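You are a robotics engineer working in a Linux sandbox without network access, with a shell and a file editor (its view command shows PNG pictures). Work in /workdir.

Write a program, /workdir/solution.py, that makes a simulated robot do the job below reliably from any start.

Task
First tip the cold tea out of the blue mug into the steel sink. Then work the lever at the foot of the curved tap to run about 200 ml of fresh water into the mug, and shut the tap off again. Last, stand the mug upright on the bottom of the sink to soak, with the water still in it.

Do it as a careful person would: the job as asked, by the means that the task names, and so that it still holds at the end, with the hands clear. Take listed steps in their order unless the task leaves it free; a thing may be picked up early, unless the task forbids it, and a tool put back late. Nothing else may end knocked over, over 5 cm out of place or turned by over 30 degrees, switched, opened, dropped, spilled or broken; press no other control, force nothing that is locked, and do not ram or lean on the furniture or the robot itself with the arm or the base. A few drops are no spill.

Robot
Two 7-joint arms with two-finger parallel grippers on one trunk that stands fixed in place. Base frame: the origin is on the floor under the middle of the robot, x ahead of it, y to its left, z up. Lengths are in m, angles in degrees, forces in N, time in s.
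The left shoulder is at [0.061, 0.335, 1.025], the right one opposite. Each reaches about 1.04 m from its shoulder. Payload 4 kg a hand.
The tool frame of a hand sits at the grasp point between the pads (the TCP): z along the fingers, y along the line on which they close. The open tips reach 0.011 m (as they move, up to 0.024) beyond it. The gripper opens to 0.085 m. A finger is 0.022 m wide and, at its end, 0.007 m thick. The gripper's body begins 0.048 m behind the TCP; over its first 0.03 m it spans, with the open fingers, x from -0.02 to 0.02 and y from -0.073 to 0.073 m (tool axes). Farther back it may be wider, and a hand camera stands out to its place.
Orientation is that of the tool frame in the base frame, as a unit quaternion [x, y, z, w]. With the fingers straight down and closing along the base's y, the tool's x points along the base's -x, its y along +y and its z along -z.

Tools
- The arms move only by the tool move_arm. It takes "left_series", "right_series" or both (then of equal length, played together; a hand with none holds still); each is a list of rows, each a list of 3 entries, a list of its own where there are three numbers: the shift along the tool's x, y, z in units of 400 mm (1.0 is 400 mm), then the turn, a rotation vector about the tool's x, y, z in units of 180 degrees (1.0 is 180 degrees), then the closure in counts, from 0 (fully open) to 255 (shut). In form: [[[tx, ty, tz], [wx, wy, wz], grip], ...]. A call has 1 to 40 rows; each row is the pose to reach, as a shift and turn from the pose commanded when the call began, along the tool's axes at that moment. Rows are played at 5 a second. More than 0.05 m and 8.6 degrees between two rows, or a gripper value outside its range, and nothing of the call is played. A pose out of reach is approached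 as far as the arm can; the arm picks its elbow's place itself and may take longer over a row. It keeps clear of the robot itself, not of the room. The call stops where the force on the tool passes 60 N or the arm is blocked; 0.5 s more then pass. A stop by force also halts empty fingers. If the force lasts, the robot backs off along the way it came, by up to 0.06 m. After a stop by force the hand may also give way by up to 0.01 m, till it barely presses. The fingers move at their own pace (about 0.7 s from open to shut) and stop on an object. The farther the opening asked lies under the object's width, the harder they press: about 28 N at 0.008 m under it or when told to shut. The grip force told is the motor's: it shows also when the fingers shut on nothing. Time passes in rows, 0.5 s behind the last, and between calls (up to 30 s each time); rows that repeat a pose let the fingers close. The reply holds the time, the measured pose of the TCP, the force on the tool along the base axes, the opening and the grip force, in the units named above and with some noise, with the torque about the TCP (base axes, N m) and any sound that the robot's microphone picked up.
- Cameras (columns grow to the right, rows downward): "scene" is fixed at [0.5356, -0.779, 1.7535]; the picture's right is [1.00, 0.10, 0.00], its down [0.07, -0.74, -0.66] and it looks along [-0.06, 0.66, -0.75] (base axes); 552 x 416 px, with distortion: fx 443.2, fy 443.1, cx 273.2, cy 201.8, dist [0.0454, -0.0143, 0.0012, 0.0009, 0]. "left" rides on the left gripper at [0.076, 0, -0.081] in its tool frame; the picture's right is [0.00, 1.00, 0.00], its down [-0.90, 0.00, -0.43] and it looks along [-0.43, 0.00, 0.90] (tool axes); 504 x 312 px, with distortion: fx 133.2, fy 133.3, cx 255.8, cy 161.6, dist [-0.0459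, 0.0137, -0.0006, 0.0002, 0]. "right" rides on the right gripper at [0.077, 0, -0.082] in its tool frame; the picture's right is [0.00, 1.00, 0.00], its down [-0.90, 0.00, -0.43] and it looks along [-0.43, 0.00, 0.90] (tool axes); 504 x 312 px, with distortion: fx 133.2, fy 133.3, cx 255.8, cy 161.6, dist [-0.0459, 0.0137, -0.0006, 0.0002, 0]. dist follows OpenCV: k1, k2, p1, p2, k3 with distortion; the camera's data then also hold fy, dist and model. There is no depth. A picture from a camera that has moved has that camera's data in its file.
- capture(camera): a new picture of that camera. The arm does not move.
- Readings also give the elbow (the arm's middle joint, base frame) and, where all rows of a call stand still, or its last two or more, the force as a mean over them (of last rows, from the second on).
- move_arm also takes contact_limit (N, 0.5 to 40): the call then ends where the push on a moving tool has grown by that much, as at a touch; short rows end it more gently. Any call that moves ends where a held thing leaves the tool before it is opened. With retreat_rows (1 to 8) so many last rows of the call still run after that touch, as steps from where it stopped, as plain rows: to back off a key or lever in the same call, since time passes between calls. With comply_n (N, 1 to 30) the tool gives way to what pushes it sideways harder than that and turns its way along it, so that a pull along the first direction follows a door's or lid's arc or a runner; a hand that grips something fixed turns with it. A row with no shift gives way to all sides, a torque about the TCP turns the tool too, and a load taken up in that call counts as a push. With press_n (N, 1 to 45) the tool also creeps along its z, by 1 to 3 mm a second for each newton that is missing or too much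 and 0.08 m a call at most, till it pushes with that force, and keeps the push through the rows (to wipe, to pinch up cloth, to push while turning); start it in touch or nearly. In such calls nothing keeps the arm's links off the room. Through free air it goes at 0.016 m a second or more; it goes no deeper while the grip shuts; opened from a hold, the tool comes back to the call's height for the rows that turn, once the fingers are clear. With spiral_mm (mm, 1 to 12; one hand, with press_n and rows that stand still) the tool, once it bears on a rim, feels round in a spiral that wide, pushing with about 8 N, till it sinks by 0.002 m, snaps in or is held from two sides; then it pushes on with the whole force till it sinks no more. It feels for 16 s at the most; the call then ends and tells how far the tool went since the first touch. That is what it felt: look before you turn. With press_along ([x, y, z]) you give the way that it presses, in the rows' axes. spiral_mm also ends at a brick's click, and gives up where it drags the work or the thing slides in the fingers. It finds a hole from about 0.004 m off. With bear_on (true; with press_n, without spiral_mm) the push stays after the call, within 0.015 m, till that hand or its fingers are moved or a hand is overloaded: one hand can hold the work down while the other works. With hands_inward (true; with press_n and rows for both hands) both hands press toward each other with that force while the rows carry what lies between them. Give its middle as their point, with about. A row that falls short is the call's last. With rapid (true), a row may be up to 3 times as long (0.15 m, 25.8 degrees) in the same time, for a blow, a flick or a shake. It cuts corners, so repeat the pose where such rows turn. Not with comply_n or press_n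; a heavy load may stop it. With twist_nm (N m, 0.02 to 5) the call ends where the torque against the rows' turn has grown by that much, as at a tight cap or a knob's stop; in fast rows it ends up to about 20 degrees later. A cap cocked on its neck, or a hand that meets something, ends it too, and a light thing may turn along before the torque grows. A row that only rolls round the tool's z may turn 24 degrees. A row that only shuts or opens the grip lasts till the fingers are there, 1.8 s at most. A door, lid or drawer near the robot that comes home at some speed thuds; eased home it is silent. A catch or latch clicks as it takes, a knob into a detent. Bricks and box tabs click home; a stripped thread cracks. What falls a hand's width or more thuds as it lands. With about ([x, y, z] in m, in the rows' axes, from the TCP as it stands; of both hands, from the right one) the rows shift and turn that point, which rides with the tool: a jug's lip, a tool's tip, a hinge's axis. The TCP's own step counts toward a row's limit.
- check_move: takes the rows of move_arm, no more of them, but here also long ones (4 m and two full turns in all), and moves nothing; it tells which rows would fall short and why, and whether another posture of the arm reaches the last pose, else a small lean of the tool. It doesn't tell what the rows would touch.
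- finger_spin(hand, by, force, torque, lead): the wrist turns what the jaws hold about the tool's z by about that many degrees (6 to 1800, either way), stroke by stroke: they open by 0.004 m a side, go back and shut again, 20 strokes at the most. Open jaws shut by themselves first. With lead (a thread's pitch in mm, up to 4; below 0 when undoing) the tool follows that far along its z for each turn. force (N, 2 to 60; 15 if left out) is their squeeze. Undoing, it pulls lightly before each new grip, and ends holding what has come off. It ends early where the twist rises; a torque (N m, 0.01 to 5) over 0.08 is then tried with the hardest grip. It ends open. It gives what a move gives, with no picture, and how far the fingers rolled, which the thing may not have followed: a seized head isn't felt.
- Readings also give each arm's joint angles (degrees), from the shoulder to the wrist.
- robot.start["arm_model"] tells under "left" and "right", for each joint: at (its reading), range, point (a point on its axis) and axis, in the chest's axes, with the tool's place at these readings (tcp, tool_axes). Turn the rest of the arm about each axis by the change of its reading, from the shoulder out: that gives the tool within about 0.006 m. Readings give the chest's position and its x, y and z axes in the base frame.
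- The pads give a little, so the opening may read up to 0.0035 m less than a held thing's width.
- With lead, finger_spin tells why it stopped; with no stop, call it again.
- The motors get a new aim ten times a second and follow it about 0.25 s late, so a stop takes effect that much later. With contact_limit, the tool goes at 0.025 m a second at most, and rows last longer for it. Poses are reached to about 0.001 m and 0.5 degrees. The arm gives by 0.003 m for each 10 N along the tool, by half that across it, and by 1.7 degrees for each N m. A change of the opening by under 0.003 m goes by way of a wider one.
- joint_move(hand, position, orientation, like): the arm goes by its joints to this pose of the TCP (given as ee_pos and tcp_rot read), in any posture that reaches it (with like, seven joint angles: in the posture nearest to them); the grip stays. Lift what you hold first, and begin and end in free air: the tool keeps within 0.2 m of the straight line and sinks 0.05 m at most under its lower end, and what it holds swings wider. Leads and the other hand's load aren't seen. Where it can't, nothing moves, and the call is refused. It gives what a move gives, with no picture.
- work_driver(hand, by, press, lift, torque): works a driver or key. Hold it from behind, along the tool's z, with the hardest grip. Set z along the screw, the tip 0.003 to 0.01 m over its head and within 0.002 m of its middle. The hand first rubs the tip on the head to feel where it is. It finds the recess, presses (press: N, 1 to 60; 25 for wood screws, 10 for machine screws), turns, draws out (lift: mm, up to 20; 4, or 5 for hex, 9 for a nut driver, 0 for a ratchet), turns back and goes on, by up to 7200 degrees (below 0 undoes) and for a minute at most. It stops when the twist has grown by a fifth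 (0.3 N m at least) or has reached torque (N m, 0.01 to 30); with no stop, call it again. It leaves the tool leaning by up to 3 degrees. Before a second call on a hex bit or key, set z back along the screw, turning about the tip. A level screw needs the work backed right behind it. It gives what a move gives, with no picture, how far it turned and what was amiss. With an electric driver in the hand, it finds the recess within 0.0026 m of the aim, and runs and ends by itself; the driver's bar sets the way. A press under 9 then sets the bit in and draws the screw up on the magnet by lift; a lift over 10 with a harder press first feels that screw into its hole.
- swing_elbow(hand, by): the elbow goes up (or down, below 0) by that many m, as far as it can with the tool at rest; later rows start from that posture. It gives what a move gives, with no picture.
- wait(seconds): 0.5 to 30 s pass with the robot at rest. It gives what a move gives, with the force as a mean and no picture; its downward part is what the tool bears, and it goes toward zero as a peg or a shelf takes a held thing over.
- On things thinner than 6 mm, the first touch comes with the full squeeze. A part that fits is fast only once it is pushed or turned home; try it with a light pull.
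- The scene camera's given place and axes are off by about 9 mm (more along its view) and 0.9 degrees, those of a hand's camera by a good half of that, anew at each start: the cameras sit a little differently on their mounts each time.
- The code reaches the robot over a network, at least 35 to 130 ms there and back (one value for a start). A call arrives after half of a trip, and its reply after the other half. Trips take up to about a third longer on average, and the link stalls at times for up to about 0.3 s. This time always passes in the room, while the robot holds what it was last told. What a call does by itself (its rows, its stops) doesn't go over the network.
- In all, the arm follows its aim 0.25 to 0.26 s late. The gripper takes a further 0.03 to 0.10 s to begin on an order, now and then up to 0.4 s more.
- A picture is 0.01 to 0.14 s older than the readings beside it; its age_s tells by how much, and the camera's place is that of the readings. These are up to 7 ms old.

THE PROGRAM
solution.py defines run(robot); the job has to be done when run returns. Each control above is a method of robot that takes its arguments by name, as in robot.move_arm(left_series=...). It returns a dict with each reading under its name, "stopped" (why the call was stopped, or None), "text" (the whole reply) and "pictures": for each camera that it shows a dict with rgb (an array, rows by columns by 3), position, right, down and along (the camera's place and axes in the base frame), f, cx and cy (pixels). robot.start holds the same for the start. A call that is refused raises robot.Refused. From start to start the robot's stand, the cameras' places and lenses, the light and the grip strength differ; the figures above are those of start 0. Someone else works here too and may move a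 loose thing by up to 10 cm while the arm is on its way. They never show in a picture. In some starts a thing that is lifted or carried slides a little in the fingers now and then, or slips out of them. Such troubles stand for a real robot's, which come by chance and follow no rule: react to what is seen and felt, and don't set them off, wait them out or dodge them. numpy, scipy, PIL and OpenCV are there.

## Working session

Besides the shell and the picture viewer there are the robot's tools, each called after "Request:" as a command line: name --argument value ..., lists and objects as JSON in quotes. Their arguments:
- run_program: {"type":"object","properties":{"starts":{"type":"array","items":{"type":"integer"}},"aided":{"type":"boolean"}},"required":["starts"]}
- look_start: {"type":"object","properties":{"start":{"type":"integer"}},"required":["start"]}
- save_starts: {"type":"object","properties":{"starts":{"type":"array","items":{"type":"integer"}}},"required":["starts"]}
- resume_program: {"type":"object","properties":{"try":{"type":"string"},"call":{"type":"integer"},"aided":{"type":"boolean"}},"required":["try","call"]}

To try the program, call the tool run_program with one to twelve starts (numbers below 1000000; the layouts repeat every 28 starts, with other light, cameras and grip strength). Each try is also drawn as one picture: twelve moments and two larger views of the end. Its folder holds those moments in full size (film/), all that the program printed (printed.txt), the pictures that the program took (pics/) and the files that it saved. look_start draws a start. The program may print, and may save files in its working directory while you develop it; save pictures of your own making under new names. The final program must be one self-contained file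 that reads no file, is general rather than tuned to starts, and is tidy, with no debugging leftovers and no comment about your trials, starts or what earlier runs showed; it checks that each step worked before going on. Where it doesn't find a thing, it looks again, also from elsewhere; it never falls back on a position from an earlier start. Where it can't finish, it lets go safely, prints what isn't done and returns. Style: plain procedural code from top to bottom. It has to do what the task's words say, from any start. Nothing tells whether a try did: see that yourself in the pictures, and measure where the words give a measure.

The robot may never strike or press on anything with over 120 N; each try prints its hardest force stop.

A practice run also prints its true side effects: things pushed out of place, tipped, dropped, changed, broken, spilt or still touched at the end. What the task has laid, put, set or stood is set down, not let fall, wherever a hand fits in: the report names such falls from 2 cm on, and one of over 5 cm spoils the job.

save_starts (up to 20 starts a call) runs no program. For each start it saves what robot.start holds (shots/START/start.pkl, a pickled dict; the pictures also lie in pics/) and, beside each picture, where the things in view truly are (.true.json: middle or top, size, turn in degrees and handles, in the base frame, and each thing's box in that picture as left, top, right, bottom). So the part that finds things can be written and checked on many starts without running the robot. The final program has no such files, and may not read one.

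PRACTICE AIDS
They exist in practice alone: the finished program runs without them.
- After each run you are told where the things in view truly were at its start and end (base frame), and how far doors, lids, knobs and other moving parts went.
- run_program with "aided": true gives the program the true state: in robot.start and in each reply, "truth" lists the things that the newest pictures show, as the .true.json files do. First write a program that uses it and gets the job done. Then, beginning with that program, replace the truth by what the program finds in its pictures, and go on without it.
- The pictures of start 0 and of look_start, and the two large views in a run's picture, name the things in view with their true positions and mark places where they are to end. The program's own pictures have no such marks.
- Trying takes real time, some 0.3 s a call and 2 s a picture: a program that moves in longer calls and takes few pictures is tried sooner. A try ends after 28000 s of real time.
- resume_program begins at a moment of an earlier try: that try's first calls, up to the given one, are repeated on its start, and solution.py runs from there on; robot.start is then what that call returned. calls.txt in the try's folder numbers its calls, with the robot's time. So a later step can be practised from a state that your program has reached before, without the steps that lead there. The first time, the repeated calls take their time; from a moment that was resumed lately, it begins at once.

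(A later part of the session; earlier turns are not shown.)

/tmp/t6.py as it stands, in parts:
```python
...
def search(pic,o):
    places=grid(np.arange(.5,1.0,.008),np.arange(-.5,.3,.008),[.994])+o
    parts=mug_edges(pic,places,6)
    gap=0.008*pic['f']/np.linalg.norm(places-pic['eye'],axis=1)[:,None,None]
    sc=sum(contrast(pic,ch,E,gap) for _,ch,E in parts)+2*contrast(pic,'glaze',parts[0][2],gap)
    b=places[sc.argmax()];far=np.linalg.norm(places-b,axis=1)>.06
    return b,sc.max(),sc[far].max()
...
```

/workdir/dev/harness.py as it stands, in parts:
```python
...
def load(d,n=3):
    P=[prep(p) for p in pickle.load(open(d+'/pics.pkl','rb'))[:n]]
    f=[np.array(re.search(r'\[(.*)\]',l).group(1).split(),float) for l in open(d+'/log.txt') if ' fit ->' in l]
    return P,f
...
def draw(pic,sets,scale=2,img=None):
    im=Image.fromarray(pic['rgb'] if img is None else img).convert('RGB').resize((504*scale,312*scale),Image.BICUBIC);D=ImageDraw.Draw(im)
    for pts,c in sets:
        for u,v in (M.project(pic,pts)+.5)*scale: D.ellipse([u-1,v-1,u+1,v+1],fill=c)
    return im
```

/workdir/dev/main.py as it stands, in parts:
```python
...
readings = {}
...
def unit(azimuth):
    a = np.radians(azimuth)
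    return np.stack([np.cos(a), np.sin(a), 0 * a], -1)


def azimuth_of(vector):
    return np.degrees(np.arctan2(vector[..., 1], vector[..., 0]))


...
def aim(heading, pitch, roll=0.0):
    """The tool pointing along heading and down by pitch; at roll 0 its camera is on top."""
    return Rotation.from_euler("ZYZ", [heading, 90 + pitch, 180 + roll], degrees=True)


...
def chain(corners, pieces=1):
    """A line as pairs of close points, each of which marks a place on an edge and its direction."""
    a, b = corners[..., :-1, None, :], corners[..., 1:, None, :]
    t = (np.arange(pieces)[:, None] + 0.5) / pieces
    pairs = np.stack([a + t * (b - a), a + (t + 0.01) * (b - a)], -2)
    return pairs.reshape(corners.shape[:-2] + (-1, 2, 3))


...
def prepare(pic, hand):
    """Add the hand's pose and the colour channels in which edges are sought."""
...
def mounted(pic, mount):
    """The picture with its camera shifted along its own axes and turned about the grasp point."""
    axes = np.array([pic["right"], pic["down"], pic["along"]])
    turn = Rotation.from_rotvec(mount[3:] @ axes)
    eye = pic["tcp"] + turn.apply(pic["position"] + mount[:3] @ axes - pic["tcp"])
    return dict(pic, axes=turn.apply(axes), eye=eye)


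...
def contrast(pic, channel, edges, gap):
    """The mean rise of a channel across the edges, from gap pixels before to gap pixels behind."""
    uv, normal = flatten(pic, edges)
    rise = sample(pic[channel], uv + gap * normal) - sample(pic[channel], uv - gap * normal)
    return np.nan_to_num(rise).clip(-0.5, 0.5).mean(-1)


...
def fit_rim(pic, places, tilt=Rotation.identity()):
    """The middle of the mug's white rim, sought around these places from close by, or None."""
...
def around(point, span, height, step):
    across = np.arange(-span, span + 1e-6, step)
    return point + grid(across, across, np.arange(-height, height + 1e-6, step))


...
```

View /tmp/slides.png

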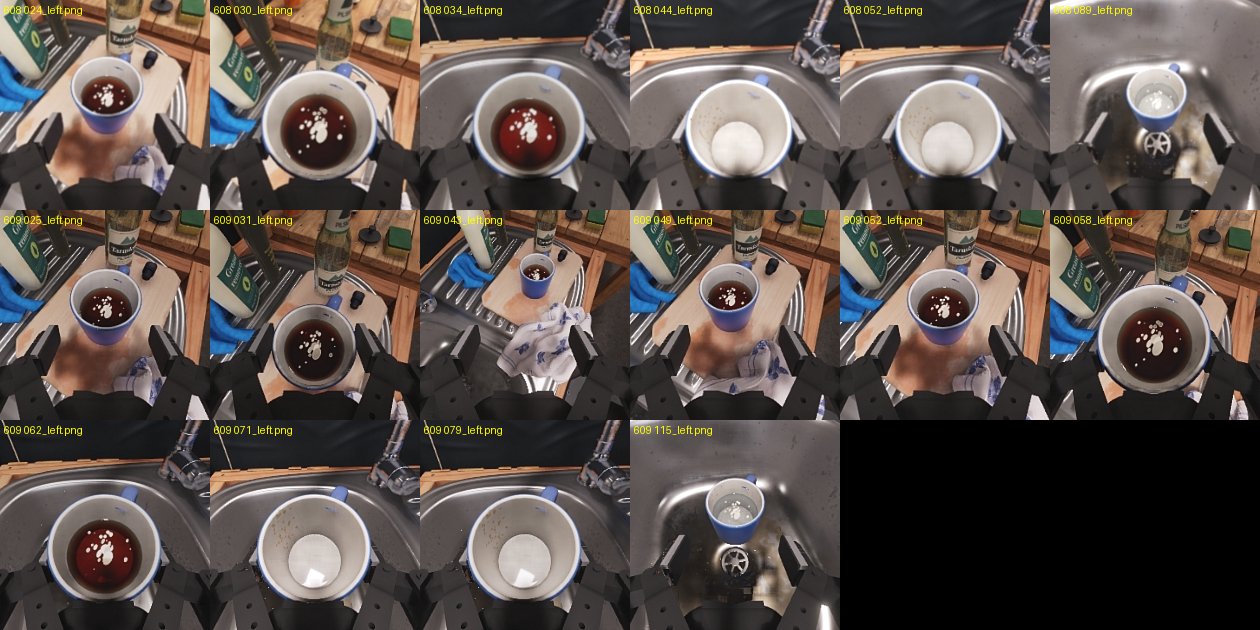

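View /tmp/ends.png

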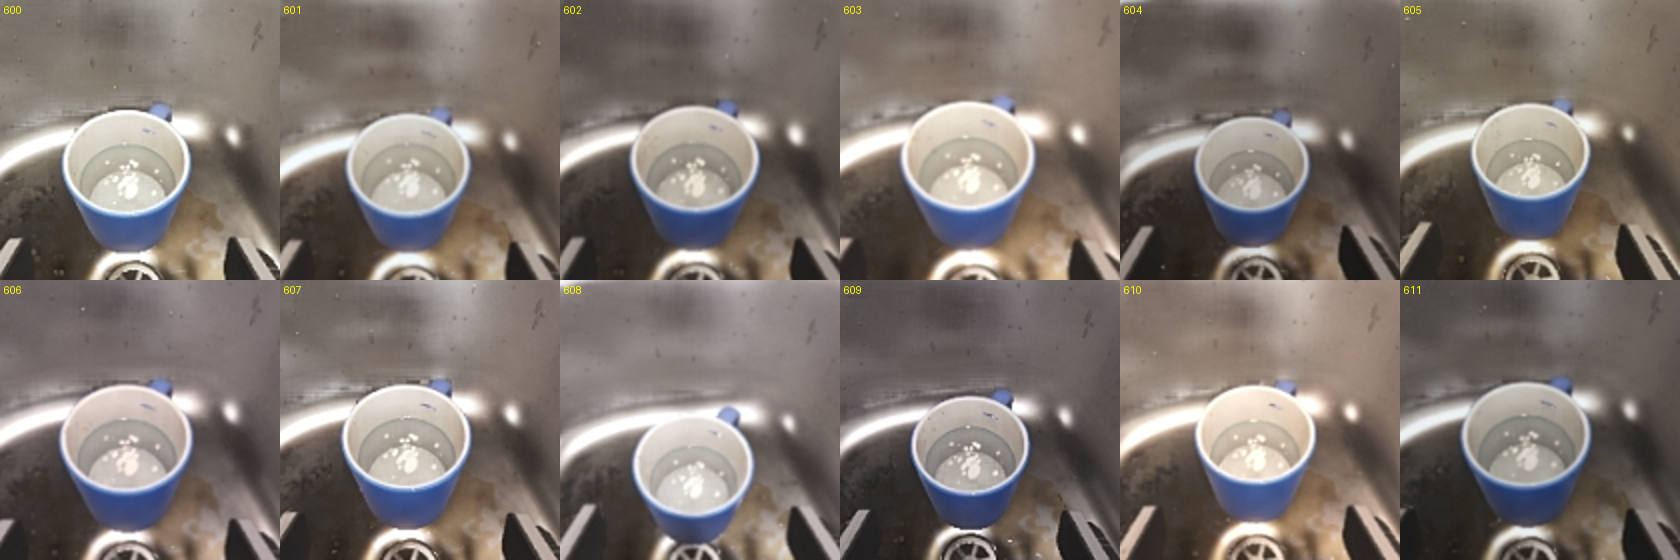

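View /workdir/runs/021_start609/film.png

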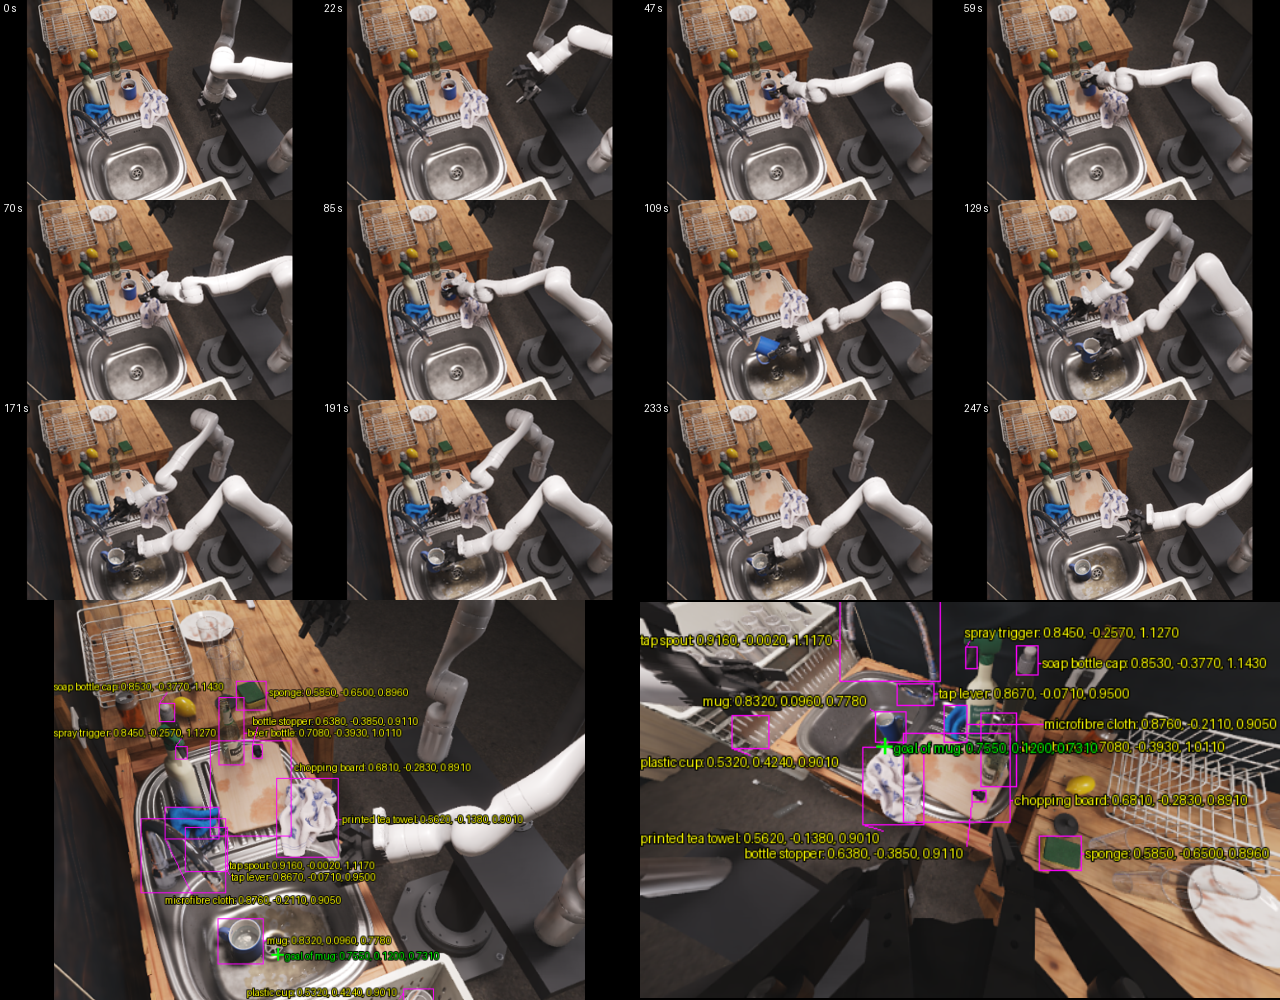

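```bash
cd /workdir/dev; cat ../runs/021_start609/pics/115_left.json | head -c 700; echo; cat > t19.py <<'E'
from harness import *
from scipy.spatial.transform import Rotation
def loadpic(f):
    j=json.load(open(f[:-4]+'.json'));rgb=np.array(Image.open(f).convert('RGB'))
    p=dict(j,rgb=rgb);p['position']=np.array(j['position'])
    M.readings['left_ee_pos']=j['position'];M.readings['left_tcp_rot']=[0,0,0,1]
    p=M.mounted(M.prepare(p,'left'),np.zeros(6));p['dark']=-p['white'];return p
ims=[]
for d in sorted(glob.glob('/workdir/runs/02[01]_start6*')):
    F=sorted(glob.glob(d+'/pics/*left.png'))
    # the empty mug's floor, from the picture before the filling
    p=loadpic(F[-2]);ax=p['axes']
    tcp=p['eye']+0.081*(0.9*ax[2]-0.43*ax[1])+0.076*(0.43*ax[2]+0.9*ax[1])
    tilt=M.aim(-14,22)*M.aim(0,36).inv()
    p2=loadpic(F[-1]);ax=p2['axes']
    tcp=p2['eye']+0.081*(0.9*ax[2]-0.43*ax[1])+0.076*(0.43*ax[2]+0.9*ax[1])
    z=0.9*ax[2]-0.43*ax[1]
    rim=M.fit_rim(p2,M.around(tcp+0.09*z+0.026*M.UP,.027,.021,.003))
    far=M.azimuth_of(rim-p2['eye'])
    best=(-9,)
    for depth in np.arange(.018,.055,.0005):
        for r in np.arange(.029,.037,.0005):
            e=M.chain(rim-depth*M.UP+r*M.unit(far+np.linspace(110,-110,45)))
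            s=M.contrast(p2,'white',e,1.2)
            if s>best[0]: best=(s,depth,r,e)
    ml=re.search(r'about (\d+)',open(d+'/printed.txt').read().split('\n')[-2]).group(1)
    print(d[-3:],'weighed',ml,'water line %.1f mm under the rim, radius %.1f mm'%(best[1]*1e3,best[2]*1e3),round(best[0],3))
    ims.append(draw(p2,[(best[3][::2,0],'red')],3).crop((600,270,930,600)))
W=Image.new('RGB',(330*6,660));[W.paste(im,(330*(i%6),330*(i//6))) for i,im in enumerate(ims)];W.save('/tmp/level.png')
E
python t19.py
```

```text
{"position": [0.7259, 0.1252, 0.9687], "right": [-0.1953, -0.9807, -0.0015], "down": [-0.8631, 0.1726, -0.4746], "along": [0.4657, -0.0914, -0.8802], "f": 133.2, "cx": 255.8, "cy": 161.6, "fy": 133.3, "dist": [-0.0459, 0.0137, -0.0006, 0.0002, 0], "model": "radial", "age_s": 0.03}
600 weighed 202 water line 28.5 mm under the rim, radius 33.0 mm 0.112
601 weighed 220 water line 26.0 mm under the rim, radius 33.5 mm 0.111
602 weighed 202 water line 30.5 mm under the rim, radius 32.5 mm 0.111
603 weighed 211 water line 29.0 mm under the rim, radius 33.0 mm 0.107
604 weighed 189 water line 31.5 mm under the rim, radius 32.0 mm 0.107
605 weighed 193 water line 30.0 mm under the rim, radius 31.5 mm 0.095
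606 weighed 219 water line 28.5 mm under the rim, radius 33.0 mm 0.115
607 weighed 218 water line 27.0 mm under the rim, radius 33.0 mm 0.126
608 weighed 190 water line 34.0 mm under the rim, radius 33.0 mm 0.095
609 weighed 200 water line 28.0 mm under the rim, radius 33.0 mm 0.132
610 weighed 200 water line 29.0 mm under the rim, radius 32.0 mm 0.096
611 weighed 213 water line 27.0 mm under the rim, radius 33.0 mm 0.124
```

View /tmp/level.png

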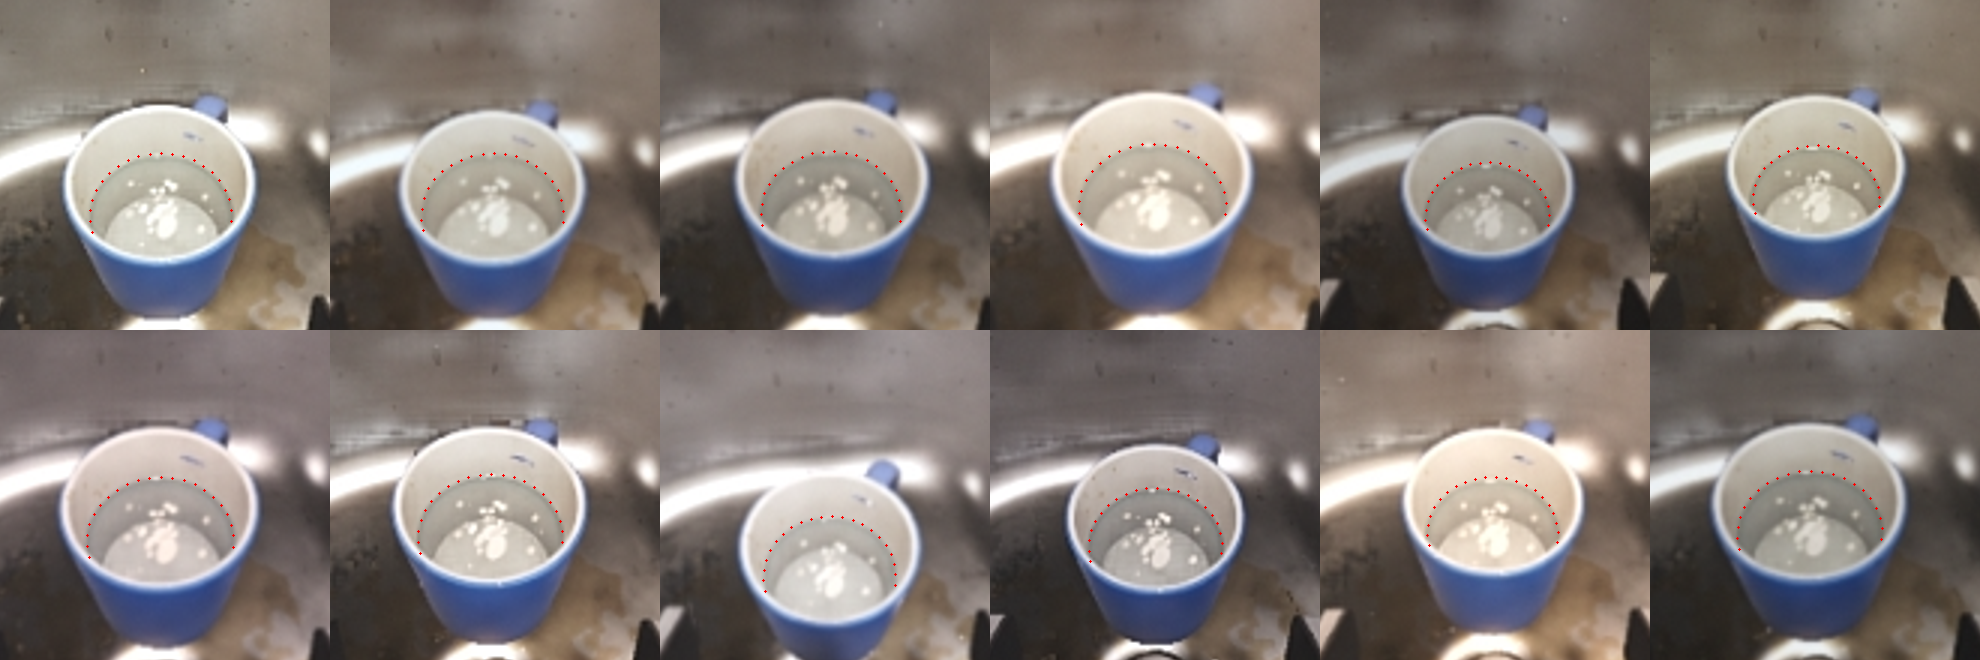

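Request:
run_program --starts '[7312,7313,7314,7315,7316,7317]'

```text
start 7312: the program ran to its end; ended at 212 s after 72 calls; force stops 0; side effects: none; picture: runs/022_start7312/film.png
truly, at the start (base frame, m): mug middle [0.72, -0.218, 0.946], turned -90.0 degrees; sink bowl top [0.805, 0.17, 0.731], turned -90.0 degrees; printed tea towel middle [0.612, -0.088, 0.901]; bottle stopper middle [0.688, -0.335, 0.911], turned -92.0 degrees; plastic cup middle [0.582, 0.474, 0.901], turned -89.0 degrees; chopping board middle [0.731, -0.233, 0.891], turned -95.0 degrees; beer bottle middle [0.758, -0.343, 1.011], turned -65.0 degrees; plastic cup middle [0.683, 0.474, 0.901], turned -42.0 degrees; tall plastic cup middle [0.57, 0.572, 0.911], turned 36.0 degrees
truly, at the end (base frame, m): mug middle [0.878, 0.151, 0.778], turned -38.0 degrees; sink bowl top [0.805, 0.17, 0.731], turned -90.0 degrees; tap spout middle [0.966, 0.048, 1.117], turned to 0.0 degrees (shut 0.0, open 85.0); printed tea towel middle [0.612, -0.088, 0.901]; tap lever middle [0.917, -0.02, 0.95], turned to 0.0 degrees (shut 0.0, open 28.0); beer bottle middle [0.758, -0.343, 1.011], turned -65.0 degrees; bottle stopper middle [0.688, -0.335, 0.911], turned -94.0 degrees; plastic cup middle [0.902, 0.479, 0.901], turned 52.0 degrees; sponge middle [0.635, -0.6, 0.896]; spray trigger middle [0.895, -0.206, 1.127], turned to -0.0 degrees (shut 0.0, open 22.0); chopping board middle [0.731, -0.233, 0.891], turned -94.0 degrees; microfibre cloth middle [0.926, -0.161, 0.905]
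truly, parts that move: tap spout turns from 0 (shut) to 85 (open) degrees: 0 at the start, 0 to 0 on the way, 0 at the end; tap lever turns from 0 (shut) to 28 (open) degrees: 0 at the start, 0 to 3.4 on the way, 0 at the end; spray trigger turns from 0 (shut) to 22 (open) degrees: -0 at the start, -0 to -0 on the way, -0 at the end
Done: the tap is shut and the mug stands in the sink with about 207 ml of water.

start 7313: the program ran to its end; ended at 208 s after 68 calls; force stops 0; side effects: none; picture: runs/022_start7313/film.png
truly, at the start (base frame, m): mug middle [0.67, -0.218, 0.946], turned -90.0 degrees; sink bowl top [0.755, 0.17, 0.731], turned -90.0 degrees; printed tea towel middle [0.562, -0.088, 0.901]; sponge middle [0.585, -0.6, 0.896]; used plastic cup middle [0.585, -0.785, 0.944], turned -90.0 degrees; used plastic cup middle [0.65, -0.705, 0.944], turned -90.0 degrees
truly, at the end (base frame, m): mug middle [0.832, 0.148, 0.778], turned -37.0 degrees; sink bowl top [0.755, 0.17, 0.731], turned -90.0 degrees; tap spout middle [0.916, 0.048, 1.117], turned to 0.0 degrees (shut 0.0, open 85.0); printed tea towel middle [0.562, -0.088, 0.901]; tap lever middle [0.867, -0.021, 0.95], turned to 0.0 degrees (shut 0.0, open 28.0); plastic cup middle [0.633, 0.474, 0.901], turned -42.0 degrees; plastic cup middle [0.532, 0.474, 0.901], turned -89.0 degrees; beer bottle middle [0.708, -0.343, 1.011], turned -65.0 degrees; bottle stopper middle [0.638, -0.335, 0.911], turned -94.0 degrees; sponge middle [0.585, -0.6, 0.896]; soap bottle cap middle [0.853, -0.327, 1.143], turned -67.0 degrees; spray trigger middle [0.845, -0.207, 1.127], turned to -0.0 degrees (shut 0.0, open 22.0); chopping board middle [0.681, -0.233, 0.891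], turned -95.0 degrees; microfibre cloth middle [0.876, -0.161, 0.905]
truly, parts that move: tap spout turns from 0 (shut) to 85 (open) degrees: 0 at the start, 0 to 0 on the way, 0 at the end; tap lever turns from 0 (shut) to 28 (open) degrees: 0 at the start, 0 to 4.1 on the way, 0 at the end; spray trigger turns from 0 (shut) to 22 (open) degrees: -0 at the start, -0 to -0 on the way, -0 at the end
Done: the tap is shut and the mug stands in the sink with about 191 ml of water.

start 7314: the program ran to its end; ended at 212 s after 69 calls; force stops 0; side effects: none; picture: runs/022_start7314/film.png
truly, at the start (base frame, m): mug middle [0.67, -0.268, 0.946], turned -90.0 degrees; sink bowl top [0.755, 0.12, 0.731], turned -90.0 degrees; sponge middle [0.585, -0.65, 0.896]; used plastic cup middle [0.585, -0.835, 0.944], turned -90.0 degrees; used plastic cup middle [0.65, -0.755, 0.944], turned -90.0 degrees; bottle stopper middle [0.638, -0.385, 0.911], turned -92.0 degrees; sink plug middle [0.67, -0.65, 0.898], turned -90.0 degrees
truly, at the end (base frame, m): mug middle [0.84, 0.098, 0.778], turned -37.0 degrees; sink bowl top [0.755, 0.12, 0.731], turned -90.0 degrees; tap spout middle [0.916, -0.002, 1.117], turned to 0.0 degrees (shut 0.0, open 85.0); printed tea towel middle [0.562, -0.138, 0.901]; tap lever middle [0.867, -0.07, 0.95], turned to -0.0 degrees (shut 0.0, open 28.0); beer bottle middle [0.708, -0.393, 1.011], turned -65.0 degrees; plastic cup middle [0.532, 0.424, 0.901], turned -89.0 degrees; bottle stopper middle [0.638, -0.385, 0.911], turned -94.0 degrees; soap bottle cap middle [0.853, -0.377, 1.143], turned -67.0 degrees; sponge middle [0.585, -0.65, 0.896]; spray trigger middle [0.845, -0.256, 1.127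], turned to -0.0 degrees (shut 0.0, open 22.0); chopping board middle [0.681, -0.283, 0.891], turned -95.0 degrees; microfibre cloth middle [0.876, -0.211, 0.905]
truly, parts that move: spray trigger turns from 0 (shut) to 22 (open) degrees: -0 at the start, -0 to -0 on the way, -0 at the end; tap spout turns from 0 (shut) to 85 (open) degrees: 0 at the start, 0 to 0 on the way, 0 at the end; tap lever turns from 0 (shut) to 28 (open) degrees: 0 at the start, 0 to 3.7 on the way, -0 at the end
Done: the tap is shut and the mug stands in the sink with about 201 ml of water.

start 7315: the program ran to its end; ended at 213 s after 69 calls; force stops 0; side effects: none; picture: runs/022_start7315/film.png
truly, at the start (base frame, m): mug middle [0.72, -0.218, 0.946], turned -90.0 degrees; sink bowl top [0.805, 0.17, 0.731], turned -90.0 degrees; printed tea towel middle [0.612, -0.088, 0.901]; sponge middle [0.635, -0.6, 0.896]; used plastic cup middle [0.635, -0.785, 0.944], turned -90.0 degrees
truly, at the end (base frame, m): mug middle [0.882, 0.15, 0.778], turned -37.0 degrees; sink bowl top [0.805, 0.17, 0.731], turned -90.0 degrees; printed tea towel middle [0.612, -0.088, 0.901]; tap spout middle [0.966, 0.048, 1.117], turned to 0.0 degrees (shut 0.0, open 85.0); tap lever middle [0.917, -0.021, 0.95], turned to 0.0 degrees (shut 0.0, open 28.0); beer bottle middle [0.758, -0.343, 1.011], turned -65.0 degrees; bottle stopper middle [0.688, -0.335, 0.911], turned -94.0 degrees; plastic cup middle [0.902, 0.479, 0.901], turned 52.0 degrees; sponge middle [0.635, -0.6, 0.896]; spray trigger middle [0.895, -0.207, 1.127], turned to -0.0 degrees (shut 0.0, open 22.0); chopping board middle [0.731, -0.233, 0.891], turned -95.0 degrees; microfibre cloth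 middle [0.926, -0.161, 0.905]
truly, parts that move: tap spout turns from 0 (shut) to 85 (open) degrees: 0 at the start, 0 to 0 on the way, 0 at the end; tap lever turns from 0 (shut) to 28 (open) degrees: 0 at the start, 0 to 3.8 on the way, 0 at the end; spray trigger turns from 0 (shut) to 22 (open) degrees: -0 at the start, -0 to -0 on the way, -0 at the end
Done: the tap is shut and the mug stands in the sink with about 198 ml of water.

start 7316: the program ran to its end; ended at 211 s after 69 calls; force stops 0; side effects: none; picture: runs/022_start7316/film.png
truly, at the start (base frame, m): mug middle [0.67, -0.218, 0.946], turned -90.0 degrees; sink bowl top [0.755, 0.17, 0.731], turned -90.0 degrees; sponge middle [0.585, -0.6, 0.896]; used plastic cup middle [0.585, -0.785, 0.944], turned -90.0 degrees; plastic cup middle [0.532, 0.474, 0.901], turned -89.0 degrees; used plastic cup middle [0.65, -0.705, 0.944], turned -90.0 degrees; printed tea towel middle [0.562, -0.088, 0.901]; sink plug middle [0.67, -0.6, 0.898], turned -90.0 degrees; plastic cup middle [0.633, 0.474, 0.901], turned -42.0 degrees; bottle stopper middle [0.638, -0.335, 0.911], turned -92.0 degrees
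truly, at the end (base frame, m): mug middle [0.839, 0.148, 0.778], turned -37.0 degrees; sink bowl top [0.755, 0.17, 0.731], turned -90.0 degrees; tap spout middle [0.916, 0.048, 1.117], turned to 0.0 degrees (shut 0.0, open 85.0); printed tea towel middle [0.562, -0.088, 0.901]; tap lever middle [0.867, -0.021, 0.95], turned to 0.0 degrees (shut 0.0, open 28.0); plastic cup middle [0.532, 0.474, 0.901], turned -89.0 degrees; beer bottle middle [0.708, -0.343, 1.011], turned -65.0 degrees; bottle stopper middle [0.638, -0.335, 0.911], turned -94.0 degrees; sponge middle [0.585, -0.6, 0.896]; soap bottle cap middle [0.853, -0.327, 1.143], turned -67.0 degrees; spray trigger middle [0.845, -0.207, 1.127], turned to -0.0 degrees (shut 0.0, open 22.0); chopping board middle [0.681, -0.233, 0.891], turned -95.0 degrees; microfibre cloth middle [0.876, -0.161, 0.905]
truly, parts that move: tap spout turns from 0 (shut) to 85 (open) degrees: 0 at the start, 0 to 0 on the way, 0 at the end; tap lever turns from 0 (shut) to 28 (open) degrees: 0 at the start, 0 to 4.1 on the way, 0 at the end; spray trigger turns from 0 (shut) to 22 (open) degrees: -0 at the start, -0 to -0 on the way, -0 at the end
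Done: the tap is shut and the mug stands in the sink with about 215 ml of water.

start 7317: the program ran to its end; ended at 215 s after 70 calls; force stops 0; side effects: none; picture: runs/022_start7317/film.png
truly, at the start (base frame, m): mug middle [0.67, -0.268, 0.946], turned -90.0 degrees; sink bowl top [0.755, 0.12, 0.731], turned -90.0 degrees; sponge middle [0.585, -0.65, 0.896]; plastic cup middle [0.532, 0.424, 0.901], turned -89.0 degrees
truly, at the end (base frame, m): mug middle [0.838, 0.097, 0.778], turned -37.0 degrees; sink bowl top [0.755, 0.12, 0.731], turned -90.0 degrees; tap spout middle [0.916, -0.002, 1.117], turned to 0.0 degrees (shut 0.0, open 85.0); printed tea towel middle [0.562, -0.138, 0.901]; tap lever middle [0.867, -0.071, 0.95], turned to 0.0 degrees (shut 0.0, open 28.0); beer bottle middle [0.708, -0.393, 1.011], turned -65.0 degrees; bottle stopper middle [0.638, -0.385, 0.911], turned -94.0 degrees; plastic cup middle [0.753, 0.426, 0.901], turned 5.0 degrees; soap bottle cap middle [0.853, -0.377, 1.143], turned -67.0 degrees; plastic cup middle [0.852, 0.429, 0.901], turned 52.0 degrees; spray trigger middle [0.845, -0.257, 1.127], turned to -0.0 degrees (shut 0.0, open 22.0); sponge middle [0.585, -0.65, 0.896]; chopping board middle [0.681, -0.283, 0.891], turned -95.0 degrees; microfibre cloth middle [0.876, -0.211, 0.905]
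truly, parts that move: spray trigger turns from 0 (shut) to 22 (open) degrees: -0 at the start, -0 to -0 on the way, -0 at the end; tap spout turns from 0 (shut) to 85 (open) degrees: 0 at the start, 0 to 0 on the way, 0 at the end; tap lever turns from 0 (shut) to 28 (open) degrees: 0 at the start, 0 to 3.8 on the way, 0 at the end
Done: the tap is shut and the mug stands in the sink with about 212 ml of water.
```

Request:
run_program --starts '[90018,90019,90020,90021,90022,90023]'

```text
start 90018: the program ran to its end; ended at 213 s after 69 calls; force stops 0; side effects: none; picture: runs/023_start90018/film.png
truly, at the start (base frame, m): mug middle [0.67, -0.218, 0.946], turned -90.0 degrees; sink bowl top [0.755, 0.17, 0.731], turned -90.0 degrees; sponge middle [0.585, -0.6, 0.896]; used plastic cup middle [0.585, -0.785, 0.944], turned -90.0 degrees; used plastic cup middle [0.65, -0.705, 0.944], turned -90.0 degrees; sink plug middle [0.67, -0.6, 0.898], turned -90.0 degrees; bottle stopper middle [0.638, -0.335, 0.911], turned -92.0 degrees
truly, at the end (base frame, m): mug middle [0.839, 0.147, 0.778], turned -37.0 degrees; sink bowl top [0.755, 0.17, 0.731], turned -90.0 degrees; printed tea towel middle [0.562, -0.088, 0.901]; tap spout middle [0.916, 0.048, 1.117], turned to 0.0 degrees (shut 0.0, open 85.0); tap lever middle [0.867, -0.021, 0.95], turned to 0.0 degrees (shut 0.0, open 28.0); plastic cup middle [0.633, 0.474, 0.901], turned -42.0 degrees; plastic cup middle [0.532, 0.474, 0.901], turned -89.0 degrees; beer bottle middle [0.708, -0.343, 1.011], turned -65.0 degrees; bottle stopper middle [0.638, -0.335, 0.911], turned -94.0 degrees; sponge middle [0.585, -0.6, 0.896]; tall plastic cup middle [0.597, 0.541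, 0.911], turned 83.0 degrees; soap bottle cap middle [0.853, -0.327, 1.143], turned -67.0 degrees; plastic cup middle [0.852, 0.479, 0.901], turned 52.0 degrees; spray trigger middle [0.845, -0.207, 1.127], turned to -0.0 degrees (shut 0.0, open 22.0); chopping board middle [0.681, -0.233, 0.891], turned -95.0 degrees; microfibre cloth middle [0.876, -0.161, 0.905]
truly, parts that move: tap spout turns from 0 (shut) to 85 (open) degrees: 0 at the start, 0 to 0 on the way, 0 at the end; tap lever turns from 0 (shut) to 28 (open) degrees: 0 at the start, 0 to 3.7 on the way, 0 at the end; spray trigger turns from 0 (shut) to 22 (open) degrees: -0 at the start, -0 to -0 on the way, -0 at the end
Done: the tap is shut and the mug stands in the sink with about 197 ml of water.

start 90019: the program ran to its end; ended at 247 s after 90 calls; force stops 0; side effects: none; picture: runs/023_start90019/film.png
truly, at the start (base frame, m): mug middle [0.67, -0.218, 0.946], turned -90.0 degrees; sink bowl top [0.755, 0.17, 0.731], turned -90.0 degrees; printed tea towel middle [0.562, -0.088, 0.901]; sponge middle [0.585, -0.6, 0.896]; used plastic cup middle [0.585, -0.785, 0.944], turned -90.0 degrees; used plastic cup middle [0.65, -0.705, 0.944], turned -90.0 degrees
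truly, at the end (base frame, m): mug middle [0.841, 0.146, 0.778], turned -37.0 degrees; sink bowl top [0.755, 0.17, 0.731], turned -90.0 degrees; tap spout middle [0.916, 0.048, 1.117], turned to 0.0 degrees (shut 0.0, open 85.0); printed tea towel middle [0.562, -0.088, 0.901]; tap lever middle [0.867, -0.021, 0.95], turned to 0.0 degrees (shut 0.0, open 28.0); plastic cup middle [0.532, 0.474, 0.901], turned -89.0 degrees; beer bottle middle [0.708, -0.343, 1.011], turned -65.0 degrees; bottle stopper middle [0.638, -0.336, 0.911], turned -94.0 degrees; sponge middle [0.585, -0.6, 0.896]; soap bottle cap middle [0.853, -0.327, 1.143], turned -67.0 degrees; spray trigger middle [0.845, -0.207, 1.127], turned to -0.0 degrees (shut 0.0, open 22.0); chopping board middle [0.681, -0.233, 0.891], turned -95.0 degrees; microfibre cloth middle [0.876, -0.161, 0.905]
truly, parts that move: tap spout turns from 0 (shut) to 85 (open) degrees: 0 at the start, 0 to 0 on the way, 0 at the end; tap lever turns from 0 (shut) to 28 (open) degrees: 0 at the start, 0 to 3 on the way, 0 at the end; spray trigger turns from 0 (shut) to 22 (open) degrees: -0 at the start, -0 to -0 on the way, -0 at the end
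Trouble: stopped in row 5 (left hand): the held thing left the tool; the commanded pose is now the measured one.
Done: the tap is shut and the mug stands in the sink with about 196 ml of water.

start 90020: the program ran to its end; ended at 210 s after 70 calls; force stops 0; side effects: none; picture: runs/023_start90020/film.png
truly, at the start (base frame, m): mug middle [0.67, -0.268, 0.946], turned -90.0 degrees; sink bowl top [0.755, 0.12, 0.731], turned -90.0 degrees; plastic cup middle [0.532, 0.424, 0.901], turned -89.0 degrees; sponge middle [0.585, -0.65, 0.896]; plastic cup middle [0.633, 0.424, 0.901], turned -42.0 degrees; tall plastic cup middle [0.52, 0.522, 0.911], turned 36.0 degrees; used plastic cup middle [0.585, -0.835, 0.944], turned -90.0 degrees; tall plastic cup middle [0.597, 0.491, 0.911], turned 83.0 degrees; used plastic cup middle [0.65, -0.755, 0.944], turned -90.0 degrees; bottle stopper middle [0.638, -0.385, 0.911], turned -92.0 degrees; sink plug middle [0.67, -0.65, 0.898], turned -90.0 degrees
truly, at the end (base frame, m): mug middle [0.836, 0.097, 0.778], turned -37.0 degrees; sink bowl top [0.755, 0.12, 0.731], turned -90.0 degrees; printed tea towel middle [0.562, -0.138, 0.901]; tap spout middle [0.916, -0.002, 1.117], turned to 0.0 degrees (shut 0.0, open 85.0); tap lever middle [0.867, -0.071, 0.95], turned to 0.0 degrees (shut 0.0, open 28.0); beer bottle middle [0.708, -0.393, 1.011], turned -65.0 degrees; plastic cup middle [0.532, 0.424, 0.901], turned -89.0 degrees; bottle stopper middle [0.638, -0.385, 0.911], turned -94.0 degrees; soap bottle cap middle [0.853, -0.377, 1.143], turned -67.0 degrees; spray trigger middle [0.845, -0.257, 1.127], turned to -0.0 degrees (shut 0.0, open 22.0); sponge middle [0.585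, -0.65, 0.896]; chopping board middle [0.681, -0.283, 0.891], turned -95.0 degrees; microfibre cloth middle [0.876, -0.211, 0.905]
truly, parts that move: spray trigger turns from 0 (shut) to 22 (open) degrees: -0 at the start, -0 to -0 on the way, -0 at the end; tap spout turns from 0 (shut) to 85 (open) degrees: 0 at the start, 0 to 0 on the way, 0 at the end; tap lever turns from 0 (shut) to 28 (open) degrees: 0 at the start, 0 to 3.6 on the way, 0 at the end
Done: the tap is shut and the mug stands in the sink with about 197 ml of water.

start 90021: the program ran to its end; ended at 214 s after 69 calls; force stops 0; side effects: none; picture: runs/023_start90021/film.png
truly, at the start (base frame, m): mug middle [0.72, -0.218, 0.946], turned -90.0 degrees; sink bowl top [0.805, 0.17, 0.731], turned -90.0 degrees; sponge middle [0.635, -0.6, 0.896]; used plastic cup middle [0.635, -0.785, 0.944], turned -90.0 degrees; printed tea towel middle [0.612, -0.088, 0.901]; used plastic cup middle [0.7, -0.705, 0.944], turned -90.0 degrees
truly, at the end (base frame, m): mug middle [0.892, 0.145, 0.778], turned -37.0 degrees; sink bowl top [0.805, 0.17, 0.731], turned -90.0 degrees; tap spout middle [0.966, 0.048, 1.117], turned to 0.0 degrees (shut 0.0, open 85.0); printed tea towel middle [0.612, -0.088, 0.901]; tap lever middle [0.917, -0.021, 0.95], turned to 0.0 degrees (shut 0.0, open 28.0); plastic cup middle [0.582, 0.474, 0.901], turned -89.0 degrees; beer bottle middle [0.758, -0.343, 1.011], turned -65.0 degrees; bottle stopper middle [0.688, -0.335, 0.911], turned -94.0 degrees; sponge middle [0.635, -0.6, 0.896]; spray trigger middle [0.895, -0.207, 1.127], turned to -0.0 degrees (shut 0.0, open 22.0); chopping board middle [0.731, -0.233, 0.891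], turned -95.0 degrees; microfibre cloth middle [0.926, -0.161, 0.905]
truly, parts that move: tap spout turns from 0 (shut) to 85 (open) degrees: 0 at the start, 0 to 0 on the way, 0 at the end; tap lever turns from 0 (shut) to 28 (open) degrees: 0 at the start, 0 to 3.9 on the way, 0 at the end; spray trigger turns from 0 (shut) to 22 (open) degrees: -0 at the start, -0 to -0 on the way, -0 at the end
Done: the tap is shut and the mug stands in the sink with about 218 ml of water.

start 90022: the program ran to its end; ended at 210 s after 70 calls; force stops 0; side effects: none; picture: runs/023_start90022/film.png
truly, at the start (base frame, m): mug middle [0.67, -0.218, 0.946], turned -90.0 degrees; sink bowl top [0.755, 0.17, 0.731], turned -90.0 degrees; sponge middle [0.585, -0.6, 0.896]; used plastic cup middle [0.585, -0.785, 0.944], turned -90.0 degrees; used plastic cup middle [0.65, -0.705, 0.944], turned -90.0 degrees
truly, at the end (base frame, m): mug middle [0.838, 0.146, 0.778], turned -37.0 degrees; sink bowl top [0.755, 0.17, 0.731], turned -90.0 degrees; tap spout middle [0.916, 0.048, 1.117], turned to 0.0 degrees (shut 0.0, open 85.0); printed tea towel middle [0.562, -0.088, 0.901]; tap lever middle [0.867, -0.021, 0.95], turned to 0.0 degrees (shut 0.0, open 28.0); plastic cup middle [0.633, 0.474, 0.901], turned -42.0 degrees; plastic cup middle [0.532, 0.474, 0.901], turned -89.0 degrees; beer bottle middle [0.708, -0.343, 1.011], turned -65.0 degrees; plastic cup middle [0.753, 0.476, 0.901], turned 5.0 degrees; bottle stopper middle [0.638, -0.335, 0.911], turned -94.0 degrees; sponge middle [0.585, -0.6, 0.896]; tall plastic cup middle [0.597, 0.541, 0.911], turned 83.0 degrees; soap bottle cap middle [0.853, -0.327, 1.143],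 turned -67.0 degrees; plastic cup middle [0.852, 0.479, 0.901], turned 52.0 degrees; spray trigger middle [0.845, -0.207, 1.127], turned to -0.0 degrees (shut 0.0, open 22.0); plastic cup middle [0.731, 0.549, 0.901], turned 177.0 degrees
truly, parts that move: tap spout turns from 0 (shut) to 85 (open) degrees: 0 at the start, 0 to 0 on the way, 0 at the end; tap lever turns from 0 (shut) to 28 (open) degrees: 0 at the start, 0 to 4 on the way, 0 at the end; spray trigger turns from 0 (shut) to 22 (open) degrees: -0 at the start, -0 to -0 on the way, -0 at the end
Done: the tap is shut and the mug stands in the sink with about 216 ml of water.

start 90023: the program ran to its end; ended at 212 s after 70 calls; force stops 0; side effects: none; picture: runs/023_start90023/film.png
truly, at the start (base frame, m): mug middle [0.67, -0.268, 0.946], turned -90.0 degrees; sink bowl top [0.755, 0.12, 0.731], turned -90.0 degrees; plastic cup middle [0.532, 0.424, 0.901], turned -89.0 degrees; sponge middle [0.585, -0.65, 0.896]; plastic cup middle [0.633, 0.424, 0.901], turned -42.0 degrees; tall plastic cup middle [0.52, 0.522, 0.911], turned 36.0 degrees; tall plastic cup middle [0.596, 0.492, 0.911], turned 83.0 degrees; used plastic cup middle [0.585, -0.835, 0.944], turned -90.0 degrees; printed tea towel middle [0.562, -0.138, 0.901]; used plastic cup middle [0.65, -0.755, 0.944], turned -90.0 degrees; bottle stopper middle [0.638, -0.385, 0.911], turned -92.0 degrees; sink plug middle [0.67, -0.65, 0.898], turned -90.0 degrees
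truly, at the end (base frame, m): mug middle [0.836, 0.099, 0.778], turned -37.0 degrees; sink bowl top [0.755, 0.12, 0.731], turned -90.0 degrees; printed tea towel middle [0.562, -0.138, 0.901]; tap spout middle [0.916, -0.002, 1.117], turned to 0.0 degrees (shut 0.0, open 85.0); tap lever middle [0.867, -0.07, 0.95], turned to 0.0 degrees (shut 0.0, open 28.0); beer bottle middle [0.708, -0.393, 1.011], turned -65.0 degrees; bottle stopper middle [0.638, -0.385, 0.911], turned -94.0 degrees; soap bottle cap middle [0.853, -0.377, 1.143], turned -67.0 degrees; spray trigger middle [0.845, -0.256, 1.127], turned to -0.0 degrees (shut 0.0, open 22.0); sponge middle [0.585, -0.65, 0.896]; chopping board middle [0.681, -0.283, 0.891], turned -95.0 degrees; microfibre cloth middle [0.876, -0.211, 0.905]
truly, parts that move: spray trigger turns from 0 (shut) to 22 (open) degrees: -0 at the start, -0 to -0 on the way, -0 at the end; tap spout turns from 0 (shut) to 85 (open) degrees: 0 at the start, 0 to 0 on the way, 0 at the end; tap lever turns from 0 (shut) to 28 (open) degrees: 0 at the start, 0 to 3.8 on the way, 0 at the end
Done: the tap is shut and the mug stands in the sink with about 210 ml of water.
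```

```bash
cd /workdir; md5sum solution.py runs/02[0-3]_*/solution.py | cut -c1-32 | sort | uniq -c; grep -nE "open\(|pickle|truth|import " solution.py; cd dev; sed -i "s#/workdir/runs/02\[01\]_start6\*#/workdir/runs/02[23]_start*#; s#d\[-3:\]#d.split('start')[1]#" t19.py; python t19.py; cd ..; python - <<'E'
import glob
from PIL import Image,ImageDraw
F=[]
for s,sl in (('023_start90019',slice(5,11)),('022_start7312',slice(5,11))):
    F+=[(s[9:],f) for f in sorted(glob.glob('runs/%s/pics/*left.png'%s))[sl]]
W=Image.new('RGB',(6*260,2*260))
for i,(s,f) in enumerate(F):
    im=Image.open(f).convert('RGB').crop((126,40,386,300));ImageDraw.Draw(im).text((4,4),s+' '+f.split('/')[-1],fill='yellow');W.paste(im,(260*(i%6),260*(i//6)))
W.save('/tmp/slip2.png')
E
sed -n 21,26p runs/023_start90019/calls.txt
```

```text
     25 cf5a5917f8d5aab1928652ad158abf99
7:import cv2
8:import numpy as np
9:from scipy.ndimage import map_coordinates
10:from scipy.optimize import least_squares
11:from scipy.spatial.transform import Rotation
7312 weighed 207 water line 32.0 mm under the rim, radius 34.0 mm 0.135
7313 weighed 191 water line 32.0 mm under the rim, radius 33.5 mm 0.094
7314 weighed 201 water line 30.0 mm under the rim, radius 32.0 mm 0.094
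7315 weighed 198 water line 31.0 mm under the rim, radius 33.0 mm 0.127
7316 weighed 215 water line 27.5 mm under the rim, radius 32.5 mm 0.12
7317 weighed 212 water line 28.0 mm under the rim, radius 33.5 mm 0.118
90018 weighed 197 water line 30.0 mm under the rim, radius 32.5 mm 0.129
90019 weighed 196 water line 31.0 mm under the rim, radius 32.5 mm 0.116
90020 weighed 197 water line 31.0 mm under the rim, radius 32.5 mm 0.108
90021 weighed 218 water line 26.0 mm under the rim, radius 32.0 mm 0.074
90022 weighed 216 water line 27.5 mm under the rim, radius 33.5 mm 0.102
90023 weighed 210 water line 27.5 mm under the rim, radius 32.5 mm 0.102
21 53.5 s move_arm
22 54.9 s move_arm
23 57.0 s move_arm
24 59.0 s move_arm
25 61.0 s move_arm
26 62.6 s move_arm
```

View /tmp/level.png

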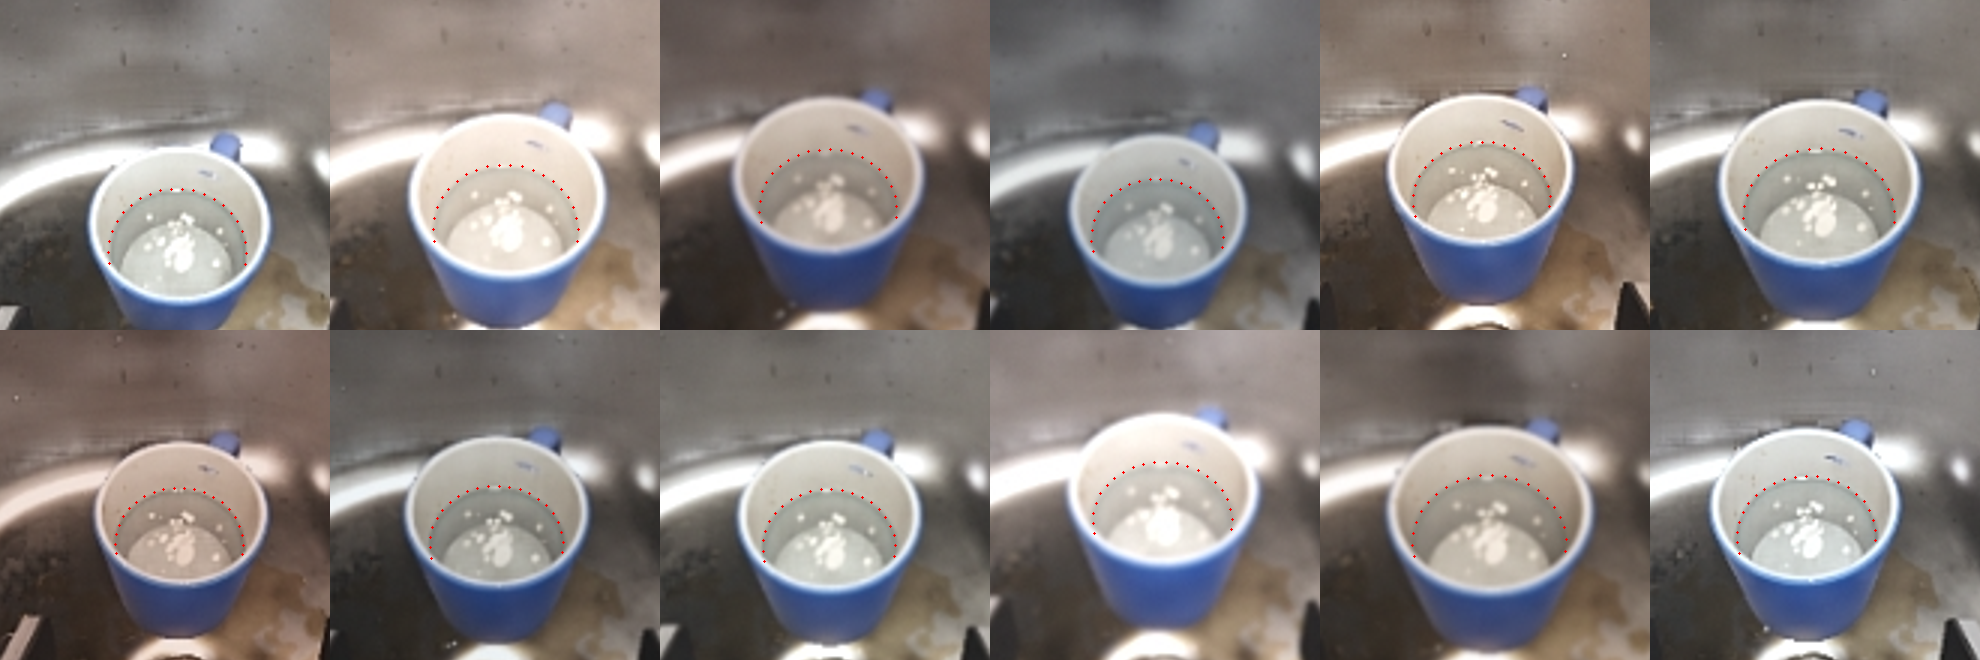

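View /tmp/slip2.png

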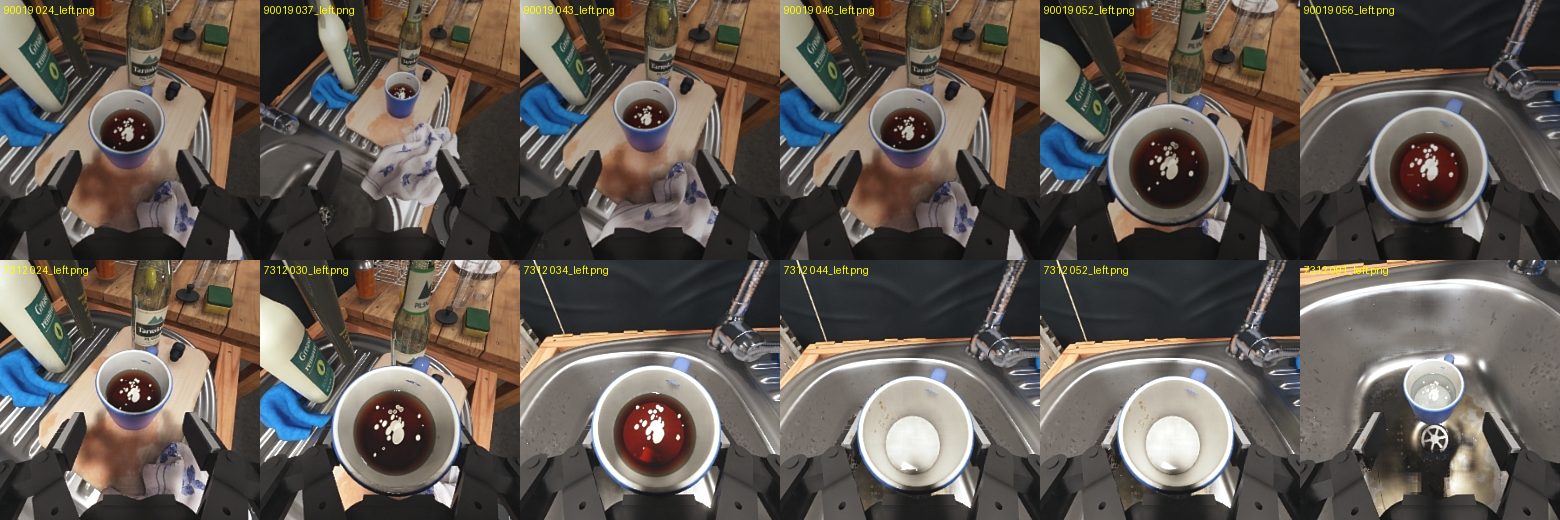

